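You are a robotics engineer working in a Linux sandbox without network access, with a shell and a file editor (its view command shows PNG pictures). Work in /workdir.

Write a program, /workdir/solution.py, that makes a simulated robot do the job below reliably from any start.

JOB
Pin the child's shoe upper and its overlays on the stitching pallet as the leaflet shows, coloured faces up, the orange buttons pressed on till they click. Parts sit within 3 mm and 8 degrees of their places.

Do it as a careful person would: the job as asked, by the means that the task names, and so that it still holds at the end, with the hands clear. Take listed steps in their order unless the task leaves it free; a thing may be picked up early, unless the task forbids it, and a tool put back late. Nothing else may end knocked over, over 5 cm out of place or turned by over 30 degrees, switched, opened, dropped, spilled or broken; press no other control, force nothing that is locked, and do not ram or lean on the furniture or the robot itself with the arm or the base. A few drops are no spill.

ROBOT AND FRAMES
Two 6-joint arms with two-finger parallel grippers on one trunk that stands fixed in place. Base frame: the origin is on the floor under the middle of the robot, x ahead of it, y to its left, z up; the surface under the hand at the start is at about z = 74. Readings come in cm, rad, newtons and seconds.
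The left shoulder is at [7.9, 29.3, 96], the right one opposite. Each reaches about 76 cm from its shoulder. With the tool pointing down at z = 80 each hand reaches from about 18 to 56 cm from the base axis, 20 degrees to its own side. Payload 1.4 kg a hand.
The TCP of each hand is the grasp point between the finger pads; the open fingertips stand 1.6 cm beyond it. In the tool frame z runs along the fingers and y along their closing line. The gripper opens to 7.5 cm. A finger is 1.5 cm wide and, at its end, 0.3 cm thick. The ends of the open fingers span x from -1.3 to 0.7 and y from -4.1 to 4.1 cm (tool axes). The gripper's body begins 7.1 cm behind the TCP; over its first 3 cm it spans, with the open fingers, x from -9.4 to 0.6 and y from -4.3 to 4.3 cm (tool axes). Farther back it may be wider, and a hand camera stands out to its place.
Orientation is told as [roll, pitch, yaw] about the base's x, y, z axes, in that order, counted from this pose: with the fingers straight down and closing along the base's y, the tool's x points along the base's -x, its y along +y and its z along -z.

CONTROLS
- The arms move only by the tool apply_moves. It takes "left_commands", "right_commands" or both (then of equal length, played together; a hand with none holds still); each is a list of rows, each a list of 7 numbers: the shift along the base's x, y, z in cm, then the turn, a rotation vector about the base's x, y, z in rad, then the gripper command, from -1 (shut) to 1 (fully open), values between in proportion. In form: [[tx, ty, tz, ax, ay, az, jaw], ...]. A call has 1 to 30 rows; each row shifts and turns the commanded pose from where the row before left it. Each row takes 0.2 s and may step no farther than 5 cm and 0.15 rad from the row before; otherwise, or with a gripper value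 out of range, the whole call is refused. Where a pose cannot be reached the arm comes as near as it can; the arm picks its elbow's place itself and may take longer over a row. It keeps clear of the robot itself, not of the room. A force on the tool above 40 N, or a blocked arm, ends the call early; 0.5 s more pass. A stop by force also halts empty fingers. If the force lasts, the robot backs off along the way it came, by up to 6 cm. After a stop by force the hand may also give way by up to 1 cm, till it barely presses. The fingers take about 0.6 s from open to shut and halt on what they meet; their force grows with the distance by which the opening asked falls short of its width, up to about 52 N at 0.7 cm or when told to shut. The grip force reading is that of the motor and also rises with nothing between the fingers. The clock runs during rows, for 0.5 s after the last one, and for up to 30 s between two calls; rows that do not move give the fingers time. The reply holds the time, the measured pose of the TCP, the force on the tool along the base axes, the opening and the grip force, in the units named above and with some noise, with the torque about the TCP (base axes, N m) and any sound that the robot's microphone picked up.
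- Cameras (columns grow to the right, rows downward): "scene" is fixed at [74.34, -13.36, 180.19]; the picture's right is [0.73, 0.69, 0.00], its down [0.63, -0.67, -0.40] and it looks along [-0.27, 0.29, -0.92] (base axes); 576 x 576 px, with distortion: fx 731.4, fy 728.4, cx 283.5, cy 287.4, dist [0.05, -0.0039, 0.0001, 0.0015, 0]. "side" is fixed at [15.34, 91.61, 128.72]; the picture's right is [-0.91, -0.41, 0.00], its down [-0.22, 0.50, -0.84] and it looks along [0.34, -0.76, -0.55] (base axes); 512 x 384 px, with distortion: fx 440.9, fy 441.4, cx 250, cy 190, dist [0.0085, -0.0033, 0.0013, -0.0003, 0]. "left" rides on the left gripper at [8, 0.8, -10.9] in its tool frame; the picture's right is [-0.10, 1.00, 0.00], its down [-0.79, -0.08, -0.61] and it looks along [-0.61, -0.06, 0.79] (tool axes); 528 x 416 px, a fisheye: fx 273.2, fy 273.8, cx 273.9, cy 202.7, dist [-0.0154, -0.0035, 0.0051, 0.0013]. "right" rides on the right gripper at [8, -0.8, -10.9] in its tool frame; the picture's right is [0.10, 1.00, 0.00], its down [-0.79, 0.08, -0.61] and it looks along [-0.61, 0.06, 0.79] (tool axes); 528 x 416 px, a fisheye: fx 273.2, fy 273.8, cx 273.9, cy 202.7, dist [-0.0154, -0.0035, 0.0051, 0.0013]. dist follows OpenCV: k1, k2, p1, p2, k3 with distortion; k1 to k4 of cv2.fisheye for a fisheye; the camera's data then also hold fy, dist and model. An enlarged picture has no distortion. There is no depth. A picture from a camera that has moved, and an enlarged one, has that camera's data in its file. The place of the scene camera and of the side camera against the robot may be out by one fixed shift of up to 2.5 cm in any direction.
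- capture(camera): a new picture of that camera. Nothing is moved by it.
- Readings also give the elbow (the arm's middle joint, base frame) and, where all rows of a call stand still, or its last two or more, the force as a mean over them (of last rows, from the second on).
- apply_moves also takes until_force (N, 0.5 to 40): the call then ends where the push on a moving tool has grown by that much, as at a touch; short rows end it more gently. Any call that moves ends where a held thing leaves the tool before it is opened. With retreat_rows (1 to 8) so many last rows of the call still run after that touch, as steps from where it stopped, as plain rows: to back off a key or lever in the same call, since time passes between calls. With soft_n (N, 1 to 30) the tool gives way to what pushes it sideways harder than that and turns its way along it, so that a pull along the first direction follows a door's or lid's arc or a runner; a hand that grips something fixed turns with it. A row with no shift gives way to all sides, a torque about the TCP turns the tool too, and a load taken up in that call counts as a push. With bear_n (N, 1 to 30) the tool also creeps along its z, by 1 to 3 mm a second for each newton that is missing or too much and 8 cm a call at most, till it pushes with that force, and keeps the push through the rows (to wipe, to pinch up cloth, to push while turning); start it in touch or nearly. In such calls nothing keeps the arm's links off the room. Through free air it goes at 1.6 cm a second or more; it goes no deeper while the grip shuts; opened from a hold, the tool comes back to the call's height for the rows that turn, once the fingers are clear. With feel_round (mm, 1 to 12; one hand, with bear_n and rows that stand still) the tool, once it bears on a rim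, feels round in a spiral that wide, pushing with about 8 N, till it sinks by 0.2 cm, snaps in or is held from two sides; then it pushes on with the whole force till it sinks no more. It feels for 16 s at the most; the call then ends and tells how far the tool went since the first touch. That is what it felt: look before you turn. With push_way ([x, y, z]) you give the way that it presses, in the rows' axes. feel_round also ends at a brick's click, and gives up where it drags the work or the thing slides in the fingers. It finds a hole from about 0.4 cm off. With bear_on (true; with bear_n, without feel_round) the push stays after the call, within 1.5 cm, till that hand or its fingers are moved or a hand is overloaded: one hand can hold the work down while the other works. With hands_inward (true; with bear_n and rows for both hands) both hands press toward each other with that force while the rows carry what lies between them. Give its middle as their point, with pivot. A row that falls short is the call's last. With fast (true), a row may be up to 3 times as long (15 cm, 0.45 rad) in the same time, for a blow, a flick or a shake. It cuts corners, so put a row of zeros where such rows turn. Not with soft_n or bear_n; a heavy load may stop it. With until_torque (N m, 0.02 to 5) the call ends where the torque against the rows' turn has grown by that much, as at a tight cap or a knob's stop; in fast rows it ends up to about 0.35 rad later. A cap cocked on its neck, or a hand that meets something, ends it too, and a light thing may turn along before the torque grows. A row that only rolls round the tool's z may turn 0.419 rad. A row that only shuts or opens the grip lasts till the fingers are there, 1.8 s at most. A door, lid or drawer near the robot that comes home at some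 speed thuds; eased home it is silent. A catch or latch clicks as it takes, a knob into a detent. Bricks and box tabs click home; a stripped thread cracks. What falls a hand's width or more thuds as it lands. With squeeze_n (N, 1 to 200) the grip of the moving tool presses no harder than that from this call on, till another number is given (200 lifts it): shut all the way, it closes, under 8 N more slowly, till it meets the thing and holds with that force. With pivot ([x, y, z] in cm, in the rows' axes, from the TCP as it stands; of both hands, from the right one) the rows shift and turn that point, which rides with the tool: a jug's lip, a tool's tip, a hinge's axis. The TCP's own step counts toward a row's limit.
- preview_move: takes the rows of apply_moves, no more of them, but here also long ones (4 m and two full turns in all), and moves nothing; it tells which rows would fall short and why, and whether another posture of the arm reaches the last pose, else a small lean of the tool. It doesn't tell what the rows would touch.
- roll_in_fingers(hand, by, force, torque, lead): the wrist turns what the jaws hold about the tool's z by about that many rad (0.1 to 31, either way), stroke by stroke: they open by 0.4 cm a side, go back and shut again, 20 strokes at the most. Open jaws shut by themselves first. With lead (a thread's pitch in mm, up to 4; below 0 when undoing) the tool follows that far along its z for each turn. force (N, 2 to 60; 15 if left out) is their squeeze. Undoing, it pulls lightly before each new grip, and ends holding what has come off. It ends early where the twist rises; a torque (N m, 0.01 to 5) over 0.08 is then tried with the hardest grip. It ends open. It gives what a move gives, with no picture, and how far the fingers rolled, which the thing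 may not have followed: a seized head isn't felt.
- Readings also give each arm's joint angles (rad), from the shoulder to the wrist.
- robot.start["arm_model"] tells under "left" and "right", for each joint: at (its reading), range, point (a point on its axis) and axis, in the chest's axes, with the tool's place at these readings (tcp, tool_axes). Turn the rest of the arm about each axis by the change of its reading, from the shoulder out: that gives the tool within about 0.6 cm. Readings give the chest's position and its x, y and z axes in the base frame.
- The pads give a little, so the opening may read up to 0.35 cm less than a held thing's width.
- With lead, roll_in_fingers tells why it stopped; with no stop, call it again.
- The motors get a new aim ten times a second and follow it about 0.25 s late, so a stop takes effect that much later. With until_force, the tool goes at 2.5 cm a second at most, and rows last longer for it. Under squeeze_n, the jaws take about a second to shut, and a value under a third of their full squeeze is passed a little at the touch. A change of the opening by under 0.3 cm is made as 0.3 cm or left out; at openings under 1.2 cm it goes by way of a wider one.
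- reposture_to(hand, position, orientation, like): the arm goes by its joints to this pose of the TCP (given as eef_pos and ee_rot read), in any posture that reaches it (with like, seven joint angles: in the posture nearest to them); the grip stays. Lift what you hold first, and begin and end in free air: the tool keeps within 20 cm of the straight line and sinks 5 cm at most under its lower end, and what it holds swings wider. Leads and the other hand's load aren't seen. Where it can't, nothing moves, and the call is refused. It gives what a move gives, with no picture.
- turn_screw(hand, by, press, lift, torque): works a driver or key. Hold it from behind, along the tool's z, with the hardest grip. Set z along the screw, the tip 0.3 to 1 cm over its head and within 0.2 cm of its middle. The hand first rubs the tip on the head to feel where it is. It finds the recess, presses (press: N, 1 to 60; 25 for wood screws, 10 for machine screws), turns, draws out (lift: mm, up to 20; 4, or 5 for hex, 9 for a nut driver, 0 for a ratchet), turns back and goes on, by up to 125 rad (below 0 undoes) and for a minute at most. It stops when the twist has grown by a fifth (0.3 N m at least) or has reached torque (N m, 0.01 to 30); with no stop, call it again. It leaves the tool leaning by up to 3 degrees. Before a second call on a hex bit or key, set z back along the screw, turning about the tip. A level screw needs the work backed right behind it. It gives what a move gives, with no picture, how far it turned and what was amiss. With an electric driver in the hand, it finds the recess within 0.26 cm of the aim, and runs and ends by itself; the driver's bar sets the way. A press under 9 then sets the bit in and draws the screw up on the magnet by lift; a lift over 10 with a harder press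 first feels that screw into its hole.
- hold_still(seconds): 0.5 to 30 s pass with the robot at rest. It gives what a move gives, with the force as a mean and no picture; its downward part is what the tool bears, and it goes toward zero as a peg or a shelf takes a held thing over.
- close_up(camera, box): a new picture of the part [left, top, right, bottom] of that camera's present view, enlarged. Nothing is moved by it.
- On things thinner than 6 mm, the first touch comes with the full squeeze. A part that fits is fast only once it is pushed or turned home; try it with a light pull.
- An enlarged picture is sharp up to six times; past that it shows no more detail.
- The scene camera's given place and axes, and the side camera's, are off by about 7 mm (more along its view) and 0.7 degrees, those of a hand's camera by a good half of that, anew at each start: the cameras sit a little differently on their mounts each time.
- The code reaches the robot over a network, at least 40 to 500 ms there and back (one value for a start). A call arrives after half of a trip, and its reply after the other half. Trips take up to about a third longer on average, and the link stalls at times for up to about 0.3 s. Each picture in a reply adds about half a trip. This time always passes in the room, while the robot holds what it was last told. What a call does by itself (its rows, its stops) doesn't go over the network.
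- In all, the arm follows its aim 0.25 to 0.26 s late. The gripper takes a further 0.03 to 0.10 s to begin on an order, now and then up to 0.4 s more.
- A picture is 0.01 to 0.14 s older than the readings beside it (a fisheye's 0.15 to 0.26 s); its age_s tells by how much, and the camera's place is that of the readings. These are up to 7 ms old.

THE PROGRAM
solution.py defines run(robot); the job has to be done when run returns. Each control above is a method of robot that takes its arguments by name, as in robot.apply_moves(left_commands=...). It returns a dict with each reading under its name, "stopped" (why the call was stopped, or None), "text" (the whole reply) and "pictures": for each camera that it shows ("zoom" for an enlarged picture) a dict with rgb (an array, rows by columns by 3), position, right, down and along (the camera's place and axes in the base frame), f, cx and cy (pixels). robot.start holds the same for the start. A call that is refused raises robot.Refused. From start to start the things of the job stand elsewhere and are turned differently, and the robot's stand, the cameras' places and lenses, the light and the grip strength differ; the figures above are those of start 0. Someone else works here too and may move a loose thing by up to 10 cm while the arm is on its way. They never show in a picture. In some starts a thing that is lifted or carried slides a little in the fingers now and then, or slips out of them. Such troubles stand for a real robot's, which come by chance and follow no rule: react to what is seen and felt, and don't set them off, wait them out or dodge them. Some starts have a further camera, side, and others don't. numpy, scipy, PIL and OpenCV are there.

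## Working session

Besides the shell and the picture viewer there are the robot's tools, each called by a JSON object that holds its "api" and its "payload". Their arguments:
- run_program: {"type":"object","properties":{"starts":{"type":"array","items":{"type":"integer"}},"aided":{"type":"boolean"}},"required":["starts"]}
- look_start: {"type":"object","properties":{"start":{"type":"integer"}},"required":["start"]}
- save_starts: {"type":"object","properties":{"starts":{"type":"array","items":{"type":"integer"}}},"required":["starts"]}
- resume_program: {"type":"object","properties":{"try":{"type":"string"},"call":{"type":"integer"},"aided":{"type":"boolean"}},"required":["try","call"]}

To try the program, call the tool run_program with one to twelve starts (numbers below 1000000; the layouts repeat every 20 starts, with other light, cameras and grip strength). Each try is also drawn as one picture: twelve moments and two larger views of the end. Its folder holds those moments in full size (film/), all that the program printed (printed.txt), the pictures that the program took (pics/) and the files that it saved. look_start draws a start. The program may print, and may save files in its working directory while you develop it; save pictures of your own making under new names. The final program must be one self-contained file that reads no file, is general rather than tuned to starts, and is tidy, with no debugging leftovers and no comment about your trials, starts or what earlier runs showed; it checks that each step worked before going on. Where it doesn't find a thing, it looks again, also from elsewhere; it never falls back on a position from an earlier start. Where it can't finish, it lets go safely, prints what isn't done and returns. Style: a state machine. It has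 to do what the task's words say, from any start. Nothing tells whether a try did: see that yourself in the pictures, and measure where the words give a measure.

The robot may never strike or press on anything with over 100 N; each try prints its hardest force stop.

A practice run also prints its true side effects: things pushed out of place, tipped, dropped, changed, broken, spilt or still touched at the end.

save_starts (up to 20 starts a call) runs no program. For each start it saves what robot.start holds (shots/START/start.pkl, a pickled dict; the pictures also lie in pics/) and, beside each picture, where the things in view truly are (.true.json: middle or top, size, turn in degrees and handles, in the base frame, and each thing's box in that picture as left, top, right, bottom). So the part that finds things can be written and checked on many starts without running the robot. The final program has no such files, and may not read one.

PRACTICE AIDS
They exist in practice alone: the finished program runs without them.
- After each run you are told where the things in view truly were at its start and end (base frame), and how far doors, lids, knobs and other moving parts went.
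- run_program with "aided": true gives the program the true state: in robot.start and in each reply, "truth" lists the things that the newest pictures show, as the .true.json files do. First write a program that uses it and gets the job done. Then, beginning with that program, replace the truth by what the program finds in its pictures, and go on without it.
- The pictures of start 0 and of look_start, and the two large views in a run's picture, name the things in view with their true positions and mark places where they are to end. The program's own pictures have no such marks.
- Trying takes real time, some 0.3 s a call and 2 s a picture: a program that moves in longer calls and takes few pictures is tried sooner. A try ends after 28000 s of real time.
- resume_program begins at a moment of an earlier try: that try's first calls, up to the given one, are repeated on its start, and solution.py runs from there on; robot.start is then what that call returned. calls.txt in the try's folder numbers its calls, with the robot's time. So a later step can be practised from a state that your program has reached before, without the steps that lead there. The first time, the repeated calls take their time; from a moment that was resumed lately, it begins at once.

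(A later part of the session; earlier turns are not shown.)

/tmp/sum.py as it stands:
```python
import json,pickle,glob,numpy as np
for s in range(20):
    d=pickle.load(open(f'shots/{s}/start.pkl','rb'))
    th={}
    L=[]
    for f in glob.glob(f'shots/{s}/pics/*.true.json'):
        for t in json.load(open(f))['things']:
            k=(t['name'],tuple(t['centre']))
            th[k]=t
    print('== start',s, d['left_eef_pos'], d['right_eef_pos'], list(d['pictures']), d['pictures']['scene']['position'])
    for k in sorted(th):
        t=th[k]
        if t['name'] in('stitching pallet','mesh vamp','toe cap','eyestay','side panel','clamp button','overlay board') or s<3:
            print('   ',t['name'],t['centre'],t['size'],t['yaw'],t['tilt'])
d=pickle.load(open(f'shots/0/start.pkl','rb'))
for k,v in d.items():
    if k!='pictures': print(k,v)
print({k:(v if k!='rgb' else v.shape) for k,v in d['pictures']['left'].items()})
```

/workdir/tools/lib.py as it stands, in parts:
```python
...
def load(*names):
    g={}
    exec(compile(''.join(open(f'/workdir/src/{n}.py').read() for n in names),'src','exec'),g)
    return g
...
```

```bash
cd /workdir; cat src/shapes.py src/kin.py; cat tools/sum.py tools/tr.sh tools/build.sh
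```

```text
# ---------------------------------------------------------------- the things of the job (cm)
# A thing's frame lies in its top face. The toe of the pallet, the vamp and the toe cap points along -y.

ROUND = 12


def mirrored(half):
    return np.array(half + [(-x, y) for x, y in reversed(half)])


class Kind:
    """A sort of thing: its shape, how it shows in a picture and where it can be pinched.

    A grip is the middle between the fingers, the heading of their closing line, the width there and a cost.
    """

    def __init__(self, name, outline, thick, tone, contrast, pitch, symmetry=1, holes=(), eyes=(), grips=(), edge=None):
        self.name, self.outline, self.thick, self.tone, self.contrast = name, np.array(outline), thick, tone, contrast
        self.pitch, self.symmetry, self.grips = pitch, symmetry, grips
        self.holes = at_height(np.reshape(holes, (-1, 2)), -thick)
        self.radius = np.linalg.norm(self.outline, axis=1).max()
        self.length = cv2.arcLength(np.float32(outline), True)
        grid = np.reshape(np.mgrid[-12:12:1.2, -12:12:1.2], (2, -1)).T
        self.inside = at_height([p for p in grid if cv2.pointPolygonTest(np.float32(outline), tuple(p), False) > 0], 0)
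        self.edge = edge or Edge(outline, 0.0, thick, tone, self.length / 110, contrast)
        self.marks = [self.edge] + [Rim(centres, radius, 0.0) for centres, radius in eyes]
        self.rims = [at_height(spread(outline, 0.3)[0], z) for z in (0.0, -thick)]

    def covers(self, place, other):
        """Whether a thing of this kind at one place leaves no room for the middle of another."""
        point = (inverse(place) @ other)[:2, 3]
        return cv2.pointPolygonTest(np.float32(self.outline), tuple(point), True) > -0.9

    def alike(self, place):
        """The poses in which the thing looks just as it does at this place."""
        return [place @ flat_pose(0, 0, 0, 2 * math.pi * k / self.symmetry) for k in range(self.symmetry)]

    def nearest_alike(self, place, like):
        turned = yaw_of(inverse(place) @ like)
        step = 2 * math.pi / self.symmetry
        return place @ flat_pose(0, 0, 0, turned if self.symmetry == ROUND else step * round(turned / step))


PINS = np.array([(0.0, -7.19), (-4.715, -5.58), (4.715, -5.58), (-3.02, 0.345), (3.02, 0.345), (-2.595, 6.34),
                 (2.595, 6.34), (-5.48, 5.0), (5.48, 5.0), (-7.655, 4.69), (7.655, 4.69)])
PIN_HEIGHT, HOLE_RADIUS = 1.39, 0.26
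TOE_HOLES, PANEL_HOLES = [(0.0, 0.0), (-4.715, 1.6), (4.715, 1.6)], [(0.0, -1.1), (0.0, 1.1)]
EYELETS = [(x, 0.0) for x in (-3.0, -1.5, 0.0, 1.5, 3.0)]

PALLET = Kind("pallet", mirrored([(11.78, -11.78), (11.78, 11.78)]), 1.0, green, 0.08, 0.5, symmetry=4)
VAMP = Kind(
    "vamp",
    np.vstack([(-0.76, 0.0), mirrored([
        (-1.335, 0.42), (-1.515, 1.14), (-1.405, 1.85), (-1.235, 2.5), (-0.73, 4.06), (-0.44, 5.24), (-0.33, 6.11),
        (-0.37, 6.77), (-0.61, 7.585), (-0.97, 8.235), (-1.365, 8.81), (-2.59, 9.52), (-3.22, 9.71), (-3.88, 9.76),
        (-4.635, 9.68), (-7.19, 9.13), (-9.58, 8.74), (-9.75, 8.63), (-9.81, 8.4), (-8.715, 3.67), (-7.835, -0.5),
        (-7.55, -1.64), (-7.02, -3.39), (-6.6, -4.62), (-6.03, -5.81), (-5.325, -6.855), (-4.415, -7.745),
        (-3.24, -8.385), (-1.955, -8.655), (-0.62, -8.74)])]),
    0.38, slate, 0.07, 0.4, holes=PINS,
    grips=[((4.55, 0.48), -12.5, 6.82, 0.0), ((-4.56, 0.32), 12.5, 6.76, 0.0)])
TOE_CAP = Kind(
    "toe cap",
    mirrored([(0.62, -1.55), (1.95, -1.46), (3.23, -1.19), (4.4, -0.54), (5.31, 0.36), (6.01, 1.4), (6.58, 2.62),
              (7.08, 4.16), (7.05, 4.31), (6.92, 4.4), (6.05, 4.4), (5.94, 4.33), (5.62, 3.9), (5.15, 3.42),
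              (4.62, 2.98), (4.04, 2.61), (3.55, 2.36), (2.9, 2.09), (2.05, 1.83), (1.3, 1.69), (0.4, 1.6)]),
    0.28, white, 0.08, 0.25, holes=TOE_HOLES, eyes=[(TOE_HOLES, HOLE_RADIUS)],
    grips=[((0.0, 0.03), 90.0, 3.17, 0.0)] + [
        ((side * x, y), 90 + side * angle, width, cost) for side in (-1, 1) for x, y, angle, width, cost in
        [(2.0, 0.2, 11.0, 3.2, 0.3), (3.8, 0.8, 23.0, 3.15, 1.0), (5.0, 1.7, 33.0, 2.65, 2.0),
         (5.75, 2.6, 43.0, 2.1, 3.0), (6.0, 3.2, 68.0, 1.9, 4.0)]])
EYESTAY = Kind(
    "eyestay",
    mirrored([(3.5, -0.9), (3.73, -0.86), (3.92, -0.73), (4.05, -0.53), (4.1, -0.3), (4.1, 0.3), (4.05, 0.53),
              (3.92, 0.73), (3.73, 0.86), (3.5, 0.9)]),
    0.28, red, 0.15, 0.2, symmetry=2, holes=EYELETS[::4], eyes=[(EYELETS, 0.44)],
    grips=[((0.0, 0.0), 90.0, 1.8, 0.0), ((-1.5, 0.0), 90.0, 1.8, 1.5), ((1.5, 0.0), 90.0, 1.8, 1.5)])
PANEL = Kind(
    "side panel",
    mirrored([(1.1, -2.1), (1.27, -2.06), (1.4, -1.97), (1.49, -1.82), (2.54, 1.56), (2.55, 1.78), (2.45, 1.99),
              (2.29, 2.08), (2.15, 2.1)]),
    0.28, blue, 0.15, 0.2, holes=PANEL_HOLES, eyes=[(PANEL_HOLES, HOLE_RADIUS)],
    grips=[((0.0, 0.0), 90.0, 4.2, 0.0), ((0.0, 1.67), 0.0, 5.1, 4.0)])
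BUTTON = Kind("button", ring((0, 0), 1.0, 48), 1.33, orange, 0.2, 0.2, symmetry=ROUND, holes=[(0.0, 0.0)],
              grips=[((0.0, 0.0), angle, 2.0, 0.0) for angle in range(0, 180, 15)], edge=Drum(1.0, 1.33, 0.15, orange, 0.2))

PRINTED_LINE = Line(VAMP.outline, 0.0, 0.4, 0.12)
PIN_TIPS = Tips(at_height(PINS, PIN_HEIGHT), 0.1)
PINNED_VAMP = LooseEdge(VAMP.outline, VAMP.thick, VAMP.thick, slate, 0.6, VAMP.contrast, sigma=0.8)


def measure_pallet(eye, views, place, marks):
    """The pallet's fit, or None: it is looked for at `place`, then along the line of sight, then by its outline.

    `marks` begin with the outline.
    """
    guess = inverse(eye.camera) @ place
    near = np.clip(carry(inverse(place), eye.tool[:3, 3]) * [1, 1, 0], -8, 8)
    sight = unit((carry(place, near) - eye.camera[:3, 3]) * [1, 1, 0]) @ eye.camera[:3, :3]

    def along_sight(starts, shifts):
        return [Fit(views, marks, shifted(T, k * sight), [0.3] * 3 + [0.02] * 3, 0.35, near) for T in starts for k in shifts]

    def by_outline(starts):
        fits = [Fit(views, marks[:1], inverse(eye.camera) @ T, [1.0] * 3 + [0.05] * 3, 1.2) for T in starts]
        return [PALLET.nearest_alike(fit.pose, guess) for fit in sorted(fits, key=Fit.share)[-2:]]

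    def sound(fit, least):
        inner, visible = fit.agreeing(marks[1:])
        return fit.share(marks[:1]) > least + 0.2 and inner >= least * (visible - 6) and fit.doubt(near) < 0.045

    best = max(along_sight([guess], (0, -0.55, 0.55, -1.1, 1.1)), key=Fit.merit)
    if not sound(best, 0.55):
        best = max([best] + along_sight([guess] + by_outline([place]), np.arange(-3, 3.1, 0.6)), key=Fit.merit)
    if not sound(best, 0.4):
        found = by_outline(search(views[0], eye.camera, PALLET, place[:3, 3], 14, 4))
        best = max([best] + along_sight(found, (0, -0.55, 0.55)), key=Fit.merit)
    say(" pallet", (eye.camera @ best.pose)[:3, 3], [best.agreeing([m]) for m in marks], "doubt %.3f" % best.doubt(near), sound(best, 0.35), fit=best)
    return best if sound(best, 0.35) else None
import collections
import copy
import itertools
import math

import cv2
import numpy as np
from scipy.ndimage import gaussian_filter1d
from scipy.spatial.transform import Rotation

UP = np.array([0.0, 0.0, 1.0])
TOOL_DOWN = np.diag([-1.0, 1.0, -1.0])


# ---------------------------------------------------------------- rigid poses

def unit(v):
    return v / np.linalg.norm(v, axis=-1, keepdims=True)


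def turn(vector):
    return cv2.Rodrigues(np.asarray(vector, float))[0]


def turn_vector(R):
    return Rotation.from_matrix(R).as_rotvec()


def pose(R=None, p=(0.0, 0.0, 0.0)):
    T = np.eye(4)
    if R is not None:
        T[:3, :3] = R
    T[:3, 3] = p
    return T


def flat_pose(x, y, z, yaw):
    return pose(turn([0, 0, yaw]), (x, y, z))


def inverse(T):
    return pose(T[:3, :3].T, -T[:3, :3].T @ T[:3, 3])


def carry(T, points):
    return np.asarray(points, float) @ T[:3, :3].T + T[:3, 3]


def carry_all(poses, points):
    return points @ np.swapaxes(poses[:, :3, :3], 1, 2) + poses[:, None, :3, 3]


def shifted(T, shift):
    return pose(p=shift) @ T


def raised(T, height):
    return shifted(T, (0.0, 0.0, height))


def turned_about(T, point, vector):
    R = turn(vector)
    return pose(R, point - R @ point) @ T


def apart(a, b):
    return np.linalg.norm((a - b)[:2, 3])


def yaw_of(T):
    return math.atan2(T[1, 0] - T[0, 1], T[0, 0] + T[1, 1])


def tilt_of(T):
    return math.acos(np.clip(T[2, 2], -1, 1))


def levelled(T):
    return flat_pose(*T[:3, 3], yaw_of(T))


def tool_turn(yaw, lean):
    """Tool axes with a level closing line, the fingers leaning towards the heading `yaw`."""
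    return turn([0, 0, yaw]) @ turn([0, -lean, 0]) @ TOOL_DOWN


# ---------------------------------------------------------------- arm geometry

class Chain:
    """Closed-form inverse kinematics of one arm, built from the robot's own arm model."""

    def __init__(self, model, chest):
        joints = [0, 1, 3, 4, 5, 6]
        point = np.array(model["point"])[joints] + chest
        axis = np.array(model["axis"])[joints]
        self.limits = np.array(model["range"])[joints]
        home = pose(np.array(model["tool_axes"]).T, np.array(model["tcp"]) + chest)
        wrist = point[5] + axis[5] * ((point[4] - point[5]) @ axis[5])
        self.base = np.array([point[0][0], point[0][1], point[1][2]])
        self.offset = np.linalg.norm((point[1] - point[0])[:2])
        self.upper = np.linalg.norm(point[2] - point[1])
        self.lower = np.linalg.norm(point[3] - point[2])
        self.drop = np.linalg.norm(wrist - point[3])
        self.wrist = carry(inverse(home), wrist)
        out = unit((wrist - self.base) * [1, 1, 0])
        side = np.cross(UP, out)
        self.signs = np.sign([axis[0] @ UP, axis[1] @ side, axis[2] @ side, axis[3] @ side,
                              axis[4] @ out, axis[5] @ home[:3, 2]])
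        self.zero = np.array(model["at"])[joints] - self.signs * self._shape(home)[0]

    def _shape(self, T):
        x, y, z = np.moveaxis(T[..., :3, :3] @ self.wrist + T[..., :3, 3] - self.base, -1, 0)
        heading = np.arctan2(y, x)
        cos, sin = np.cos(heading)[..., None], np.sin(heading)[..., None]
        out, side, up = cos * T[..., 0, :3] + sin * T[..., 1, :3], cos * T[..., 1, :3] - sin * T[..., 0, :3], T[..., 2, :3]
        pitch = np.arctan2(-out[..., 2], -up[..., 2])
        hinge = np.cos(pitch)[..., None] * out - np.sin(pitch)[..., None] * up
        r = np.hypot(x, y) - self.offset + self.drop * np.sin(pitch)
        h = z + self.drop * np.cos(pitch)
        span = np.hypot(r, h)
        bend = np.arccos(np.clip((span ** 2 - self.upper ** 2 - self.lower ** 2) / (2 * self.upper * self.lower), -1, 1))
        upper = -np.arctan2(h, r) - np.arctan2(self.lower * np.sin(bend), self.upper + self.lower * np.cos(bend))
        angles = [heading, upper, bend, pitch - upper - bend, np.arcsin(np.clip(side[..., 2], -1, 1)),
                  np.arctan2(hinge[..., 1], -hinge[..., 0])]
        return np.stack(angles, -1), self.upper + self.lower - span

    def solve(self, T):
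        """Joint angles for a tool pose, and how many cm the arm could still stretch."""
        angles, spare = self._shape(T)
        return self.zero + self.signs * angles, spare

    def tool(self, q):
        """The tool pose at these joint angles."""
        heading, upper, bend, flex, side, roll = self.signs * (q - self.zero)
        pitch = upper + bend + flex
        r = self.offset + self.upper * math.cos(upper) + self.lower * math.cos(upper + bend) - self.drop * math.sin(pitch)
        h = -self.upper * math.sin(upper) - self.lower * math.sin(upper + bend) - self.drop * math.cos(pitch)
        swing = turn([0, 0, heading])
        R = swing @ turn([0, pitch, 0]) @ turn([side, 0, 0]) @ TOOL_DOWN @ turn([0, 0, roll])
        return pose(R, self.base + swing @ [r, 0, h] - R @ self.wrist)

    def margin(self, T):
        """Room left to the nearest limit, in cm of stretch or tenths of a radian."""
        q, spare = self.solve(T)
        return np.minimum(spare, 10 * np.min(np.minimum(q - self.limits[:, 0], self.limits[:, 1] - q), axis=-1))
# one line per cycle
import sys,re
for run in sys.argv[1:]:
    print('==',run); cur=''; n=0
    for l in open(f'/workdir/runs/{run}/trace.txt'):
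        m=re.match(r'\s*(\d+)\s+([\d.]+) (.*)',l)
        if not m: continue
        c,t,x=m.groups(); x=x.strip()
        if x.startswith('move'):
            if cur: print(cur)
            w=x.split(); cur='%s %s'%(c,re.sub(r'\s+',' ',x[5:]).replace(' lean ','').replace('width','w').replace('cost','c').replace('True','').replace('False','REST'))
            cur=re.sub(r'(\d)\.\d+(?=[ \]])',lambda m:m.group(0)[:3],cur)
        elif x in('straddle','pinch','check_press','align','lower','press','release','lay','put_back','let_go','scan','finish','fetch','inspect','tamp','upend','push'): cur+=' '+x[:2].upper()+('' if x in('straddle','pinch','align','lower','release') else x[2].upper()); n=0
        elif x.startswith('miss') or x.startswith('off'): cur+='.'
        elif x.startswith('SHORT'): cur+='!'
        elif x.startswith('STOPPED'): cur+=' STOP@'+c
        elif x.startswith('PINNED'): cur+=' ok'
        elif x.startswith('Traceback'): cur+=' CRASH'
    print(cur)
#!/bin/bash
# tr.sh RUN from to [grep]
awk -v a=$2 -v b=$3 '$1+0>=a && $1+0<=b && $2 ~ /^[0-9.]+$/ {$2=""; print}' /workdir/runs/$1/trace.txt | grep -E "${4:-.}" | sed 's/\[ /[/g; s/ \]/]/g' | cut -c1-170
#!/bin/bash
cd /workdir; cat src/kin.py src/vision.py src/shapes.py src/hand.py src/plan.py src/job.py src/dev.py "$@" > solution.py; python3 -m py_compile solution.py && python3 -c "exec(open('solution.py').read())"
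```

```bash
cd /workdir; cat src/vision.py
```

```text
# ---------------------------------------------------------------- pictures

def logs(rgb):
    v = np.log(rgb + 6.0)
    return v[..., 1], v[..., 0] - v[..., 1], v[..., 2] - v[..., 1]


def green(rgb):
    _, r, b = logs(rgb)
    return -r - 0.5 * b


def red(rgb):
    _, r, b = logs(rgb)
    return r + 0.8 * b


def blue(rgb):
    _, r, b = logs(rgb)
    return b - r


def orange(rgb):
    _, r, b = logs(rgb)
    return 0.7 * r - b


def white(rgb):
    g, _, b = logs(rgb)
    return 0.6 * g + 1.2 * b


def dark(rgb):
    g, _, b = logs(rgb)
    return b - 0.4 * g


def slate(rgb):
    g, _, b = logs(rgb)
    return b - 0.22 * g


class View:
    """One picture with its lens model and the camera's stated place."""

    def __init__(self, picture):
        self.rgb = picture["rgb"].astype(np.float32)
        self.size = np.array(self.rgb.shape[1::-1])
        axes = np.array([picture["right"], picture["down"], picture["along"]]).T
        self.place = pose(Rotation.from_matrix(axes).as_matrix(), picture["position"])
        self.focal = np.array([picture["f"], picture.get("fy", picture["f"])])
        self.centre = np.array([picture["cx"], picture["cy"]]) - 0.5
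        self.fisheye = picture.get("model") == "fisheye"
        self.dist = np.array(picture.get("dist", np.zeros(5)), float)
        self.hidden = np.zeros(self.rgb.shape[:2], np.uint8)
        self.hidden[cv2.blur(self.rgb.max(axis=2), (3, 3)) < 3] = 1

    def project(self, points):
        """Pixels of points given in the camera's frame."""
        k = self.dist
        if self.fisheye:
            r = np.hypot(points[..., 0], points[..., 1]) + 1e-9
            t = np.arctan2(r, points[..., 2])
            s = np.minimum(t, 1.3) ** 2
            xy = points[..., :2] * (t * (1 + s * (k[0] + s * (k[1] + s * (k[2] + s * k[3])))) / r)[..., None]
        else:
            x, y = np.moveaxis(points[..., :2] / np.maximum(points[..., 2:], 0.1), -1, 0)
            s = np.minimum(x * x + y * y, 1.0)
            gain = 1 + s * (k[0] + s * (k[1] + s * k[4]))
            xy = np.stack([x * gain + 2 * k[2] * x * y + k[3] * (s + 2 * x * x),
                           y * gain + 2 * k[3] * x * y + k[2] * (s + 2 * y * y)], -1)
        return xy * self.focal + self.centre

    def rays(self, pixels):
        """Unit directions, in the camera's frame, of pixels."""
        pixels = np.asarray(pixels, float)
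        flat = (pixels - self.centre) / self.focal
        for _ in range(6):
            if self.fisheye:
                t = np.linalg.norm(flat, axis=-1, keepdims=True) + 1e-9
                rays = np.concatenate([flat * np.sin(t) / t, np.cos(t)], -1)
            else:
                rays = unit(np.concatenate([flat, np.ones_like(flat[..., :1])], -1))
            flat = flat + (pixels - self.project(rays)) / self.focal
        return rays

    def colours(self, pixels):
        return cv2.remap(self.rgb, pixels.astype(np.float32), None, cv2.INTER_LINEAR, borderMode=cv2.BORDER_REPLICATE)

    def shows(self, pixels, border=3):
        inside = np.all((pixels >= border) & (pixels <= self.size - 1 - border), axis=-1)
        at = np.clip(np.rint(pixels), 0, self.size - 1).astype(int)
        return inside & (self.hidden[at[..., 1], at[..., 0]] == 0)

    def hide(self, outline, grow):
        """Marks what lies behind a closed outline, given in the camera's frame, as not to be searched."""
        pixels = np.rint(np.clip(self.project(outline), -4000, 4000)).astype(np.int32)
        cv2.fillPoly(self.hidden, [pixels], 1)
        cv2.polylines(self.hidden, [pixels], True, 1, 2 + int(2 * grow * self.scale(outline.mean(axis=0))))

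    def hide_solid(self, corners, grow):
        """The same for a small convex body."""
        hull = cv2.convexHull(self.project(corners).astype(np.float32), returnPoints=False)
        self.hide(corners[hull[:, 0]], grow)

    def copy(self):
        twin = copy.copy(self)
        twin.hidden = self.hidden.copy()
        return twin

    def scale(self, point):
        """Pixels per cm at a point given in the camera's frame."""
        return self.focal[0] / np.linalg.norm(point)


# ---------------------------------------------------------------- marks that a model is matched by

def ring(centre, radius, count=16):
    angles = np.arange(count) * 2 * math.pi / count
    return np.asarray(centre, float) + radius * np.c_[np.cos(angles), np.sin(angles)]


def at_height(points, z):
    return np.c_[points, np.full(len(points), z)]


def spread(corners, step, closed=True):
    """Evenly spaced points along a polyline, with the normals on its right-hand side."""
    corners = np.asarray(corners, float)
    path = np.vstack([corners, corners[:1]]) if closed else corners
    sides = np.diff(path, axis=0)
    ends = np.r_[0, np.cumsum(np.linalg.norm(sides, axis=1))]
    count = max(int(round(ends[-1] / step)), 2)
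    along = (np.arange(count) + 0.5) * ends[-1] / count
    side = unit(sides[np.searchsorted(ends, along) - 1])
    points = np.stack([np.interp(along, ends, column) for column in path.T], -1)
    return points, np.c_[side[:, 1], -side[:, 0]]


def peak_offset(values, index):
    """Sub-sample place of each row's peak at `index`."""
    rows = np.arange(len(values))
    index = np.clip(index, 1, values.shape[1] - 2)
    a, b, c = values[rows, index - 1], values[rows, index], values[rows, index + 1]
    return index + np.clip(0.5 * (a - c) / np.minimum(a - 2 * b + c, -1e-6), -1, 1)


class Edge:
    """An anticlockwise outline where the colour `tone` ends; `thick` is the depth of its side wall."""

    fine = False

    def __init__(self, corners, z, thick, tone, step, contrast=0.12, sigma=0.5, closed=True):
        points, normals = spread(corners, step, closed)
        self.points, self.normals = at_height(points, z), at_height(normals, 0)
        self.thick, self.tone, self.contrast, self.sigma = thick, tone, contrast, sigma

    def silhouette(self, eye):
        """Samples of the outline seen from `eye`: points, directions along and across it, and the top's edge."""
        facing = np.sum((eye - self.points) * self.normals, axis=1) > 0
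        return self.points - np.outer(facing, UP) * self.thick, np.cross(UP, self.normals), self.normals, self.points

    def profiles(self, view, T, reach):
        """The visible samples, and the steps across them at which colours are compared."""
        points, along, across, top = self.silhouette(inverse(T)[:3, 3])
        pixels = view.project(carry(T, points))
        along, across, top = (view.project(carry(T, p)) - pixels for p in (points + 0.01 * along, points + 0.01 * across, top))
        normals = unit(along[:, ::-1] * [1, -1] + 1e-12)
        normals *= np.sign(np.sum(normals * across, axis=1, keepdims=True))
        seen = view.shows(pixels) & view.shows(pixels + 2 * normals) & view.shows(pixels - 2 * normals)
        steps = np.arange(-2 * int(reach + 4), 2 * int(reach + 4) + 1) / 2.0
        return points[seen], pixels[seen], normals[seen], -np.sum(top * normals, axis=1)[seen], steps

    @staticmethod
    def across(view, pixels, normals, steps):
        line = pixels[:, None] + normals[:, None] * steps[None, :, None]
        side = normals[:, None, ::-1] * [1, -1]
        return sum(view.colours(line + k * side) for k in (-1, 0, 1)) / 3, view.shows(line, 1)

    def match(self, view, T, reach):
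        points, pixels, normals, wall, steps = self.profiles(view, T, reach)
        if not len(points):
            return None
        rgb, seen = self.across(view, pixels, normals, steps)
        width = 2.0 if reach < 8 else 3.5
        fall = -gaussian_filter1d(self.tone(rgb), width, axis=1, order=1) * width * 2.5
        score = np.tanh(fall / (3 * self.contrast))
        if self.thick:
            shade = -gaussian_filter1d(logs(rgb)[0], width, axis=1, order=1) * width * 2.5
            inner = np.clip(np.arange(len(steps)) - np.rint(2 * wall)[:, None].astype(int), 0, len(steps) - 1)
            score += 0.4 * np.tanh(np.take_along_axis(shade, inner, 1) / 0.3) * (wall[:, None] > 3) * (score > 0.2)
        score = np.where(seen & (np.abs(steps) <= reach), score * (1 - 0.35 * (steps / reach) ** 2), -1)
        best = np.argmax(score, axis=1)
        slope = np.linalg.norm(gaussian_filter1d(rgb, 1.6, axis=1, order=1), axis=2)
        near = np.abs(np.arange(len(steps)) - best[:, None]) <= 3
        place = peak_offset(slope, np.argmax(slope * near, axis=1))
        found = fall[np.arange(len(best)), best] > self.contrast
        return Matches(view, points, pixels + normals * (steps[0] + place / 2)[:, None], normals, found, self.sigma)


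class LooseEdge(Edge):
    """The outline of something with a little play, of use only in pictures too coarse to show the play."""

    def match(self, view, T, reach):
        return super().match(view, T, reach) if view.fisheye else None


class Drum(Edge):
    """The outline of a cylinder whose top edge is rounded off."""

    def __init__(self, radius, height, rounding, tone, contrast):
        super().__init__(ring((0, 0), radius, 64), 0.0, 0.0, tone, 2 * math.pi * radius / 64, contrast)
        self.radius, self.height, self.rounding = radius, height, rounding

    def silhouette(self, eye):
        out = self.normals
        sight = eye - self.radius * out + self.rounding * UP
        facing = np.sum(sight * out, axis=1)
        bulge = unit(out * abs(sight[0, 2]) + np.outer(np.maximum(-facing, 0), UP))
        top = (self.radius - self.rounding) * out + self.rounding * (bulge - UP)
        ends = np.where(((facing > 0) == (sight[0, 2] > 0))[:, None], self.radius * out - self.height * UP, top)
        half = math.acos(min(1.0, self.radius / np.linalg.norm(eye[:2])))
        sides = np.repeat([turn([0, 0, math.atan2(eye[1], eye[0]) + a])[:, 0] for a in (-half, half)], 10, 0)
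        walls = self.radius * sides - np.outer(np.tile(np.linspace(self.rounding, self.height, 12)[1:-1], 2), UP)
        points = np.vstack([ends, walls])
        return points, np.vstack([np.cross(UP, out), np.tile(UP, (20, 1))]), np.vstack([out, sides]), points


class Rim(Edge):
    """A hole's or an eyelet's rim, which may be lighter or darker than what surrounds it."""

    fine = True

    def __init__(self, centres, radius, z, sigma=0.5):
        circle = ring((0, 0), 1.0, 12)
        self.points = at_height(np.vstack([np.add(c, radius * circle) for c in centres]), z)
        self.normals = at_height(np.tile(circle, (len(centres), 1)), 0)
        self.thick, self.sigma, self.radius = 0.0, sigma, radius

    def match(self, view, T, reach):
        points, pixels, normals, _, steps = self.profiles(view, T, reach)
        if not len(points) or view.scale(carry(T, points[0])) * self.radius < 7:
            return None
        rgb, _ = self.across(view, pixels, normals, steps)
        slope = np.linalg.norm(gaussian_filter1d(rgb, 1.6, axis=1, order=1), axis=2)
        best = np.argmax(np.sqrt(slope) * np.maximum(1 - 0.7 * (steps / reach) ** 2, 0), axis=1)
        found = slope[np.arange(len(best)), best] > 2.0
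        return Matches(view, points, pixels + normals * (steps[0] + peak_offset(slope, best) / 2)[:, None], normals, found, self.sigma)


class Line(Edge):
    """A thin white printed line."""

    def __init__(self, corners, z, step, width):
        super().__init__(corners, z, 0.0, None, step, sigma=0.4)
        self.width = width

    def match(self, view, T, reach):
        points, pixels, normals, _, steps = self.profiles(view, T, reach + 3)
        if not len(points):
            return None
        rgb, seen = self.across(view, pixels, normals, steps)
        light = rgb[..., 0] + rgb[..., 2] + 12
        half = max(1.0, 0.5 * self.width * view.scale(carry(T, points.mean(axis=0))))
        core = gaussian_filter1d(light, 1.4 * half, axis=1)
        gap = int(round(2 * half + 4))
        ridge = np.log(core / np.maximum(np.roll(core, gap, 1), np.roll(core, -gap, 1)))
        score = np.where(seen & (np.abs(steps) <= reach), np.tanh(ridge / 0.3) * (1 - 0.35 * (steps / reach) ** 2), -1)
        best = np.argmax(score, axis=1)
        near = np.abs(np.arange(len(steps)) - best[:, None]) <= 2
        place = peak_offset(core, np.argmax(core * near, axis=1))
        found = ridge[np.arange(len(best)), best] > 0.07
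        return Matches(view, points, pixels + normals * (steps[0] + place / 2)[:, None], normals, found, self.sigma)


class Tips:
    """The flat tips of upright pins: a bright spot tells where a pin is sideways, its far rim where it ends."""

    fine = True

    def __init__(self, points, radius, sigma=0.35):
        self.points, self.radius, self.sigma = np.asarray(points, float), radius, sigma

    def bright_spot(self, view, pixel, axes, reach):
        half = int(2.2 * np.linalg.norm(axes, 2) + 3)
        grid = np.dstack(np.meshgrid(*[np.arange(-half, half + 0.1, 0.5)] * 2))
        r = np.sqrt(np.einsum("...i,ij,...j", grid, np.linalg.inv(axes.T @ axes + 1.2 * np.eye(2)), grid))
        disc, halo = np.clip(1.25 - r, 0, 0.5), np.clip(0.45 - np.abs(r - 1.6), 0, 1)
        span = half + int(reach) + 2
        light = view.colours(pixel + np.dstack(np.meshgrid(*[np.arange(-span, span + 0.1, 0.5)] * 2))).min(axis=2) + 6
        inner, outer = (cv2.matchTemplate(light, (k / k.sum()).astype(np.float32), cv2.TM_CCORR) for k in (disc, halo))
        gain = inner - outer
        i, j = np.unravel_index(np.argmax(gain), gain.shape)
        place = np.array([peak_offset(gain[i:i + 1], np.array([j]))[0], peak_offset(gain.T[j:j + 1], np.array([i]))[0]])
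        found = inner[i, j] > 1.15 * outer[i, j] and 0 < min(i, j) and max(i, j) < len(gain) - 1
        return pixel + (place - (len(gain) - 1) / 2) / 2, found

    def match(self, view, T, reach):
        rows = []
        for point in self.points:
            rim = point + self.radius * unit((point - inverse(T)[:3, 3]) * [1, 1, 0])
            pixel, *near = view.project(carry(T, point + self.radius * np.vstack([np.zeros(3), np.eye(3)])))
            if not view.shows(pixel + ring((0, 0), 3, 4)).all():
                continue
            axes, along = np.array(near[:2]) - pixel, unit(near[2] - pixel)
            spot, found = self.bright_spot(view, pixel, axes, reach)
            steps = np.arange(-3, 2 * np.linalg.norm(axes, 2) + 4, 0.5)
            fall = -gaussian_filter1d(view.colours((spot + np.outer(steps, along))[None]).min(axis=2), 1.2, axis=1, order=1)
            end = spot + along * (steps[0] + peak_offset(fall, np.argmax(fall, axis=1))[0] / 2)
            rows += [(point, spot, along[::-1] * [1, -1], found), (rim, end, along, found)]
        return Matches(view, *map(np.array, zip(*rows)), self.sigma) if rows else None


class Matches:
    """Model points and where a picture shows them, along one direction each."""

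    def __init__(self, view, points, pixels, normals, found, sigma):
        self.view, self.sigma, self.tried = view, sigma, len(points)
        self.points, self.pixels, self.normals = points[found], pixels[found], normals[found]

    def misses(self, T):
        return np.sum((self.view.project(carry(T, self.points)) - self.pixels) * self.normals, axis=1)


class Fit:
    """The pose, in a camera's frame, at which a model's marks agree best with that camera's pictures.

    `slack` tells how far the guess may be out, in cm along and radians about the model's own axes;
    marks are looked for up to `within` cm from where the guess puts them.
    """

    def __init__(self, views, marks, guess, slack, within, pivot=(0.0, 0.0, 0.0)):
        self.guess, self.slack, self.pivot = guess, np.asarray(slack, float), np.asarray(pivot, float)
        self.change = np.zeros(6)
        self.spread = np.diag(self.slack ** 2)
        self.refine(views, marks, within)

    @property
    def pose(self):
        return self.pose_at(self.change)

    def pose_at(self, change):
        R = turn(change[3:])
        return self.guess @ pose(R, change[:3] + self.pivot - R @ self.pivot)

    def refine(self, views, marks, within):
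        reaches = np.array([within * view.scale(carry(self.pose, self.pivot)) for view in views])
        while True:
            reaches = np.clip(reaches, 2.0, 60.0)
            T = self.pose
            found = [(mark, mark.match(view, T, reach), reach) for view, reach in zip(views, reaches)
                     for mark in marks if reach <= 5 or not mark.fine]
            self.matches = [(mark, m) for mark, m, _ in found if m is not None]
            self.settle([(m, reach) for _, m, reach in found if m is not None and len(m.points)])
            if reaches.max() <= 2.0:
                return
            reaches *= 0.55

    def settle(self, groups):
        if not groups:
            return
        reach, sigma = np.repeat([(reach, m.sigma) for m, reach in groups], [len(m.points) for m, _ in groups], 0).T

        def misses(change):
            T = self.pose_at(change)
            return np.concatenate([m.misses(T) for m, _ in groups])

        miss = misses(self.change)
        J = np.stack([misses(self.change + 1e-4 * e) - miss for e in np.eye(6)], 1) / 1e-4
        for part in (1.0, 0.7, 0.5, 0.35, 0.25, 0.25):
            weight = (1 + (miss / np.maximum(part * reach, 0.8)) ** 2) ** -2 / (sigma * reach / 2) ** 2
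            self.spread = np.linalg.inv(J.T @ (J * weight[:, None]) + np.diag(self.slack ** -2))
            self.change = self.change - self.spread @ (J.T @ (weight * miss) + self.change / self.slack ** 2)
            miss = misses(self.change)

    def agreeing(self, only=None):
        """How many of the visible samples agree with the pose, and how many were visible."""
        groups = [m for mark, m in self.matches if only is None or mark in only]
        return sum(int(np.sum(np.abs(m.misses(self.pose)) < 1.3)) for m in groups), sum(m.tried for m in groups)

    def share(self, only=None):
        good, tried = self.agreeing(only)
        return good / (tried + 4)

    def merit(self):
        good, tried = self.agreeing()
        return good - 0.4 * tried

    def doubt(self, point):
        """Standard error, in cm, of a model point's place."""
        J = np.c_[np.eye(3), np.cross(np.eye(3), np.asarray(point) - self.pivot).T]
        return math.sqrt(np.trace(J @ self.spread @ J.T))


def search(view, camera, kind, middle, span, count):
    """The likeliest level poses of a kind of thing up to `span` cm from `middle`, the best first."""
    pitch = kind.pitch
    rim = int(kind.radius / pitch) + 2
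    half = np.ceil(np.broadcast_to(span, 2) / pitch).astype(int)
    x, y = np.meshgrid(*[middle[k] + pitch * np.arange(-half[k] - rim, half[k] + rim + 1) for k in (0, 1)], indexing="ij")
    local = carry(inverse(camera), np.dstack([x, y, np.full_like(x, middle[2])]))
    pixels = view.project(local)
    seen = cv2.erode(np.uint8(view.shows(pixels, 1) & (local[..., 2] > 1)), np.ones((3, 3)))
    slope = np.array(np.gradient(cv2.GaussianBlur(kind.tone(view.colours(pixels)), (0, 0), 1.2))) * 3.3
    slope = np.float32(slope * seen / np.hypot(np.hypot(*slope), 2 * kind.contrast))
    points, normals = spread(kind.outline, kind.length / 44)
    yaws = np.linspace(0, 2 * math.pi / kind.symmetry, 1 + int(2 * math.pi / kind.symmetry * kind.radius / (1.6 * pitch)), False)
    scores = np.zeros((len(yaws), *(2 * half + 1)), np.float32)
    for score, yaw in zip(scores, yaws):
        R = turn([0, 0, yaw])[:2, :2]
        for (i, j), normal in zip(np.rint(points @ R.T / pitch).astype(int) + rim, np.float32(normals @ R.T)):
            window = slope[:, i:i + score.shape[0], j:j + score.shape[1]]
            score -= normal[0] * window[0] + normal[1] * window[1]
    best, poses = scores.max(axis=0) / len(points), []
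    while len(poses) < count and best.max() > 0.2:
        i, j = np.unravel_index(np.argmax(best), best.shape)
        poses.append(flat_pose(x[i + rim, j + rim], y[i + rim, j + rim], middle[2], yaws[np.argmax(scores[:, i, j])]))
        cv2.circle(best, (int(j), int(i)), int(max(1.5, kind.radius / 3) / pitch), 0, -1)
    return poses


class BareTable:
    """A map of how much empty table top there is round each point, from a picture of the whole bench."""

    PITCH, CORNER, SHAPE = 0.25, np.array([18.0, -36.0]), (192, 360)

    def __init__(self, view, camera, height, known):
        """`known` are points (x, y) most of which lie on the bare top."""
        grid = self.CORNER + self.PITCH * np.dstack(np.indices(self.SHAPE))
        pixels = view.project(carry(inverse(camera), np.dstack([grid, np.full(self.SHAPE, height)])))
        g, r, b = logs(cv2.GaussianBlur(view.colours(pixels), (0, 0), 1.0))
        at = self.cells(known)
        g, r, b = (c - np.median(c[at]) for c in (g, r, b))
        plain = np.hypot(*np.gradient(g)) < 0.05
        like = (np.abs(r) < 0.06) & (np.abs(b + 0.5 * r) < 0.06) & (g > -0.8) & plain & view.shows(pixels)
        labels = cv2.connectedComponents(cv2.morphologyEx(np.uint8(like), cv2.MORPH_OPEN, np.ones((3, 3))), connectivity=4)[1]
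        bare = np.isin(labels, np.flatnonzero(np.bincount(labels[at]) > 4)) & (labels > 0)
        self.map = cv2.distanceTransform(np.pad(np.uint8(bare), 1), cv2.DIST_L2, 5)[1:-1, 1:-1] * self.PITCH

    def cells(self, points):
        index = np.clip(np.rint((points[..., :2] - self.CORNER) / self.PITCH), 0, np.array(self.SHAPE) - 1).astype(int)
        return index[..., 0], index[..., 1]

    def room(self, points):
        """The least distance from the points in each row to anything but bare table."""
        return self.map[self.cells(points)].min(axis=-1)

    def spots(self, kind, height, near, within):
        """Level poses, up to `within` cm from a point, at which a thing fits."""
        shape = np.vstack([at_height(spread(kind.outline, 0.6)[0], 0), kind.inside])
        centres = self.CORNER + self.PITCH * np.argwhere(self.map[::2, ::2] > 0) * 2
        centres = centres[np.linalg.norm(centres - near, axis=1) < within]
        spots = []
        for yaw in np.arange(0, 2 * math.pi, math.pi / 12):
            T = flat_pose(0, 0, height, yaw) @ pose(p=-shape.mean(axis=0))
            margin = self.room(centres[:, None] + carry(T, shape)[:, :2])
            while len(margin) and margin.max() > 0.2:
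                k = np.argmax(margin)
                spots.append(shifted(T, (*centres[k], 0)))
                margin[np.linalg.norm(centres - centres[k], axis=1) < 3.5] = 0
        return np.reshape(spots, (-1, 4, 4))


class Camera:
    """One of the robot's cameras, fixed at the pose `camera`."""

    def __init__(self, robot, name):
        self.robot, self.name = robot, name

    def view(self, reply):
        return View(next(iter(reply["pictures"].values())))

    def look(self):
        return self.view(self.robot.capture(camera=self.name))

    def zoom(self, wide, points):
        """An enlarged picture of points given in the camera's frame."""
        pixels = wide.project(points)
        half = min(max(44, 0.55 * np.ptp(pixels, axis=0).max() + 10), wide.size.min() / 2)
        middle = np.clip((pixels.min(axis=0) + pixels.max(axis=0)) / 2, half, wide.size - half)
        return self.view(self.robot.close_up(camera=self.name, box=[int(v) for v in (*(middle - half), *(middle + half))]))

    def sharpen(self, wide, fit, kind):
        """Refines a fit in an enlarged picture; returns both pictures."""
        views = [wide, self.zoom(wide, carry(fit.pose, np.vstack(kind.rims)))]
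        fit.refine(views, kind.marks, max(0.15, 4 / wide.scale(fit.pose[:3, 3])))
        return views
```

```bash
cd /workdir; cat tools/plan3.py | head -60; cat tools/pics.py; cat tools/replay.py; cat tools/lib.py; tools/build.sh; ls runs/011_start100
```

```text
from plan1 import *
def awk(kind,holds,B,spots):
    S=np.array(spots); m=B.room(carry_all(S,kind.rims[0]))
    return np.array([np.where(B.room(carry_all(S,h.fingers))>0.4,0,NEVER) for h in holds])+0.6/np.clip(m,0.25,2)
for s in map(int,sys.argv[1:]):
    r=R(); r.start=pickle.load(open(f'shots/{s}/start.pkl','rb')); tr=json.load(open(f'shots/{s}/pics/000_scene.true.json'))['things']
    hands=[Hand(r,k) for k in('left','right')]
    th=[(names[t['name']],true_pose(t)) for t in tr if t['name'] in names]
    pal=[p for k,p in th if k is PALLET][0]
    # bare map from truth boxes
    B=BareTable.__new__(BareTable); v=View(r.start['pictures']['scene'])
    grid=B.CORNER+B.PITCH*np.dstack(np.indices(B.SHAPE)); free=np.ones(B.SHAPE,np.uint8)
    edge={0:30,1:34.5,2:29.5,3:33.5,4:28,5:22,6:22,7:27,8:29,9:22,10:29.5,11:33,12:29,13:33,14:23,15:29,16:33,17:34,18:26,19:31}[s]
    free[grid[...,0]<edge]=0
    for t in tr:
        if t['foot_top_z'][0]>77 or t['foot_top_z'][1]<74.05: continue
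        q=(grid-t['centre'][:2])@turn([0,0,np.radians(t['yaw'])])[:2,:2]
        sz=np.array(t['size'][:2])/2*(0.75 if t['name']=='mesh vamp' else 1)+0.7
        free[np.all(np.abs(q)<sz,axis=-1)]=0
    B.map=cv2.distanceTransform(np.pad(free,1),cv2.DIST_L2,5)[1:-1,1:-1]*B.PITCH
    out=[]; t0=time.time()
    for kind,seats in STAGES:
        H=holds_of(hands,kind); src=[p for k,p in th if k is kind]; seats=list(seats)
        n=0
        while src and n<7:
            n+=1
            m=cheapest_move(kind,H,src,seats,pal)
            if m.cost>9:
                if kind is VAMP:
                    spots=np.array([turned_about(src[0],src[0][:3,3],(0,0,a)) for a in np.radians(np.arange(10,360,10))]); A=0
                else:
                    spots=B.spots(kind,74+kind.thick,(pal[0,3]-8,pal[1,3]/2),24); A=awk(kind,H,B,spots) if len(spots) else 0
                m=cheapest_move(kind,H,src,seats,pal,spots,A)
            out.append('%s:%s%d/%.0f'%(kind.name[:2],m.hold.hand.name[0],m.hold.lean,m.cost)+('' if m.seat is not None else '>(%.0f,%.0f)'%tuple(m.goal[:2,3])))
            src=[p for p in src if p is not m.place]
            if m.cost>=NEVER: break
            if m.seat is None: src.append(m.goal)
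            else: seats=[q for q in seats if q is not m.seat]
    print(s,' '.join(out),'%.0fs'%(time.time()-t0),flush=True)
from lib import *
import cv2
from mont import mont
st,log=pickle.load(open(f'runs/{sys.argv[1]}/rec.pkl','rb'))
base=int(open(f'runs/{sys.argv[1]}/trace.txt').read().split()[0])
ims=[]
for i in map(int,sys.argv[4:]):
    while not log[i-base-1][2].get('pictures'): i-=1
    im=cv2.imdecode(list(log[i-base-1][2]['pictures'].values())[0]['rgb'],1); cv2.putText(im,str(i),(4,18),0,.6,(0,255,255),2); ims.append(im)
mont(ims,'/tmp/m.png',int(sys.argv[2]),float(sys.argv[3]))
# replay.py RUN call [call..] : re-run the recorded try from the state before the first call, drawing the fits made at these calls
from lib import *
import cv2,base64
from mont import mont
run=sys.argv[1]; want=list(map(int,sys.argv[2:]))
g={}; exec(compile(open(os.environ.get('SRC',f'runs/{run}/solution.py')).read(),'solution.py','exec'),g)
st,log=pickle.load(open(f'runs/{run}/rec.pkl','rb')); states=pickle.load(open(f'runs/{run}/states.pkl','rb')); base=states[0][0]
un=lambda r: dict(r,pictures={k:dict(p,rgb=cv2.imdecode(p['rgb'],1)[...,::-1].copy()) for k,p in r['pictures'].items()})
n0,name,blob=[s for s in states if s[0]<want[0]][-1]
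class Stop(Exception): pass
class R:
    Refused=Stop
    def __init__(s): s.i=n0-base; s.start=un(log[s.i-1][2] if s.i else st)
    def __getattr__(s,name):
        def call(**k):
            if s.i+base>=want[-1]: raise g['Done']()
            n,_,r=log[s.i]; s.i+=1
            if n!=name: print('diverged at',s.i+base,n,name); raise g['Done']()
            return un(r)
        return call
ims=[]
def hook(l,f):
    if int(l.split()[0]) in want:
        print(l[:200])
        if f is not None and os.environ.get('W','') in l:
            for v in {id(m.view.rgb):m.view for _,m in f.matches}.values(): ims.append(draw(g,f,v))
g['DEV'].update(hook=hook,resume=(n0,name,base64.b64encode(blob)))
os.makedirs('/tmp/fk',exist_ok=True); os.chdir('/tmp/fk'); g['run'](R())
if ims: mont(ims,'/tmp/m.png',min(len(ims),int(os.environ.get('C',4))),float(os.environ.get('S',0.9)))
import sys,pickle,glob,os,json,time
import numpy as np
np.set_printoptions(precision=3,suppress=True,linewidth=170)
def load(*names):
    g={}
    exec(compile(''.join(open(f'/workdir/src/{n}.py').read() for n in names),'src','exec'),g)
    return g
def draw(g,fits,v=None,scale=1):
    import cv2
    if not isinstance(fits,list): fits=[fits]
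    if v is None: v=fits[0].matches[0][1].view
    im=np.uint8(np.clip(v.rgb*np.where(v.hidden[...,None]>0,0.75,1)+np.where(v.hidden[...,None]>0,[0,0,30],0),0,255))[...,::-1]
    im=cv2.resize(im,None,fx=scale,fy=scale,interpolation=cv2.INTER_CUBIC)
    for fit in fits:
      for mark,m in fit.matches:
        if not len(m.points) or m.view.rgb is not v.rgb: continue
        for p,r in zip(v.project(g['carry'](fit.pose,m.points)),m.misses(fit.pose)):
            cv2.circle(im,tuple(np.int32(((p+.5)*scale-.5)*16)),14,(0,255,255) if abs(r)<1.3 else (255,0,255),-1,cv2.LINE_AA,4)
    return im
calls.txt
film
film.png
pics
printed.txt
rec.pkl
solution.py
states.pkl
trace.txt
```

View /workdir/shots/17/pics/000_scene.png

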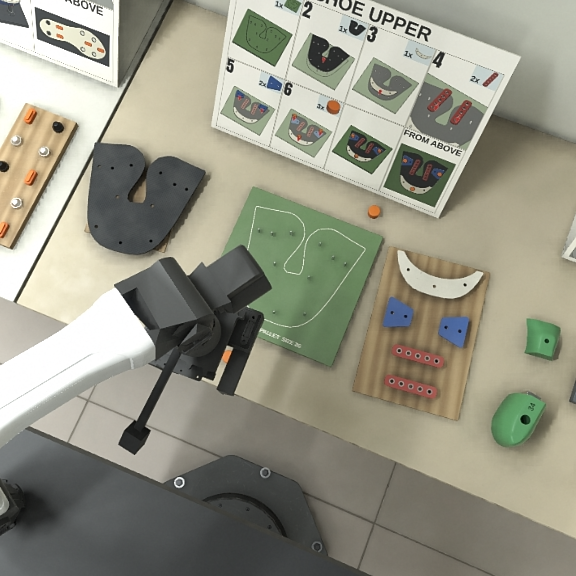

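```bash
cd /workdir; python3 - <<'E'
import json,math
for s in range(20):
    tr=json.load(open(f'shots/{s}/pics/000_scene.true.json'))['things']
    o=[]
    for t in tr:
        if 'button' in t['name'] or 'pallet' in t['name']:
            x,y=t['centre'][:2]; r=min(math.hypot(x-7.9,y-29.3),math.hypot(x-7.9,y+29.3))
            o.append('%s(%.0f,%.0f)r%.0f'%(t['name'][-6:-3],x,y,r))
    print(s,*o)
tr=json.load(open(f'shots/17/pics/000_scene.true.json'))['things']
for t in tr: print(t['name'],t['centre'],t['size'],t['yaw'])
E
```

```text
0 pal(46,23)r39 but(36,50)r35 but(34,1)r38 but(32,7)r33
1 pal(54,6)r51 but(38,2)r41 but(38,-5)r39 but(36,28)r28
2 pal(46,16)r41 but(44,32)r37 but(33,35)r26 but(35,-1)r39
3 pal(52,16)r47 but(41,42)r36 but(58,31)r50 but(35,7)r35
4 pal(45,12)r41 but(35,33)r27 but(31,28)r23 but(30,9)r30
5 pal(41,23)r34 but(29,46)r27 but(24,41)r20 but(30,-7)r31
6 pal(44,11)r40 but(27,19)r22 but(25,-5)r30 but(59,8)r55
7 pal(50,2)r50 but(30,-12)r28 but(32,4)r35 but(33,-18)r28
8 pal(49,21)r42 but(58,43)r52 but(32,34)r25 but(54,40)r47
9 pal(44,6)r43 but(56,21)r48 but(27,22)r20 but(29,-5)r32
10 pal(46,11)r42 but(35,26)r28 but(33,37)r26 but(33,-16)r28
11 pal(59,23)r51 but(39,39)r33 but(41,22)r33 but(38,11)r35
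12 pal(54,12)r49 but(31,14)r28 but(32,21)r26 but(37,18)r32
13 pal(52,1)r53 but(35,13)r32 but(35,3)r38 but(38,22)r31
14 pal(48,12)r44 but(32,12)r30 but(26,5)r30 but(27,30)r19
15 pal(52,12)r48 but(32,-8)r32 but(37,30)r29 but(33,-1)r38
16 pal(53,11)r49 but(37,19)r31 but(37,10)r35 but(38,24)r31
17 pal(54,7)r51 but(38,11)r35 but(37,23)r30 but(69,-2)r67
18 pal(41,22)r34 but(32,43)r27 but(29,50)r30 but(29,1)r35
19 pal(54,17)r48 but(52,46)r47 but(34,10)r32 but(36,20)r30
stitching pallet [54.0, 7.0, 75.2] [23.6, 23.6, 2.4] -90.0
mesh vamp [55.5, 35.6, 75.9] [19.6, 18.5, 0.4] -83.0
toe cap [62.1, -15.2, 75.7] [14.2, 5.9, 0.2] -83.0
eyestay [48.9, -16.7, 75.7] [1.8, 8.2, 0.2] 7.0
side panel [54.1, -11.7, 75.7] [4.2, 5.1, 0.2] 97.0
eyestay [44.0, -17.3, 75.7] [1.8, 8.2, 0.2] 7.0
side panel [55.1, -20.4, 75.7] [4.2, 5.1, 0.2] -83.0
clamp button [37.5, 10.9, 74.6] [2.0, 2.0, 1.3] -39.0
clamp button [36.9, 22.6, 74.6] [2.0, 2.0, 1.3] 85.0
clamp button [69.4, -1.8, 74.6] [2.0, 2.0, 1.3] 66.0
last thimble [43.0, -51.2, 77.3] [2.1, 2.0, 3.5] -90.0
thumb screw [43.0, -56.8, 77.3] [2.6, 2.6, 5.0] -90.0
parts block [43.0, -54.0, 76.1] [11.0, 4.4, 4.2] -90.0
last heel [45.5, -34.0, 77.0] [5.8, 9.0, 6.0] -98.0
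vamp rest [55.0, 35.6, 74.8] [14.0, 13.0, 1.7] -83.0
last stand [57.5, -54.0, 75.7] [12.0, 26.0, 3.4] -180.0
```

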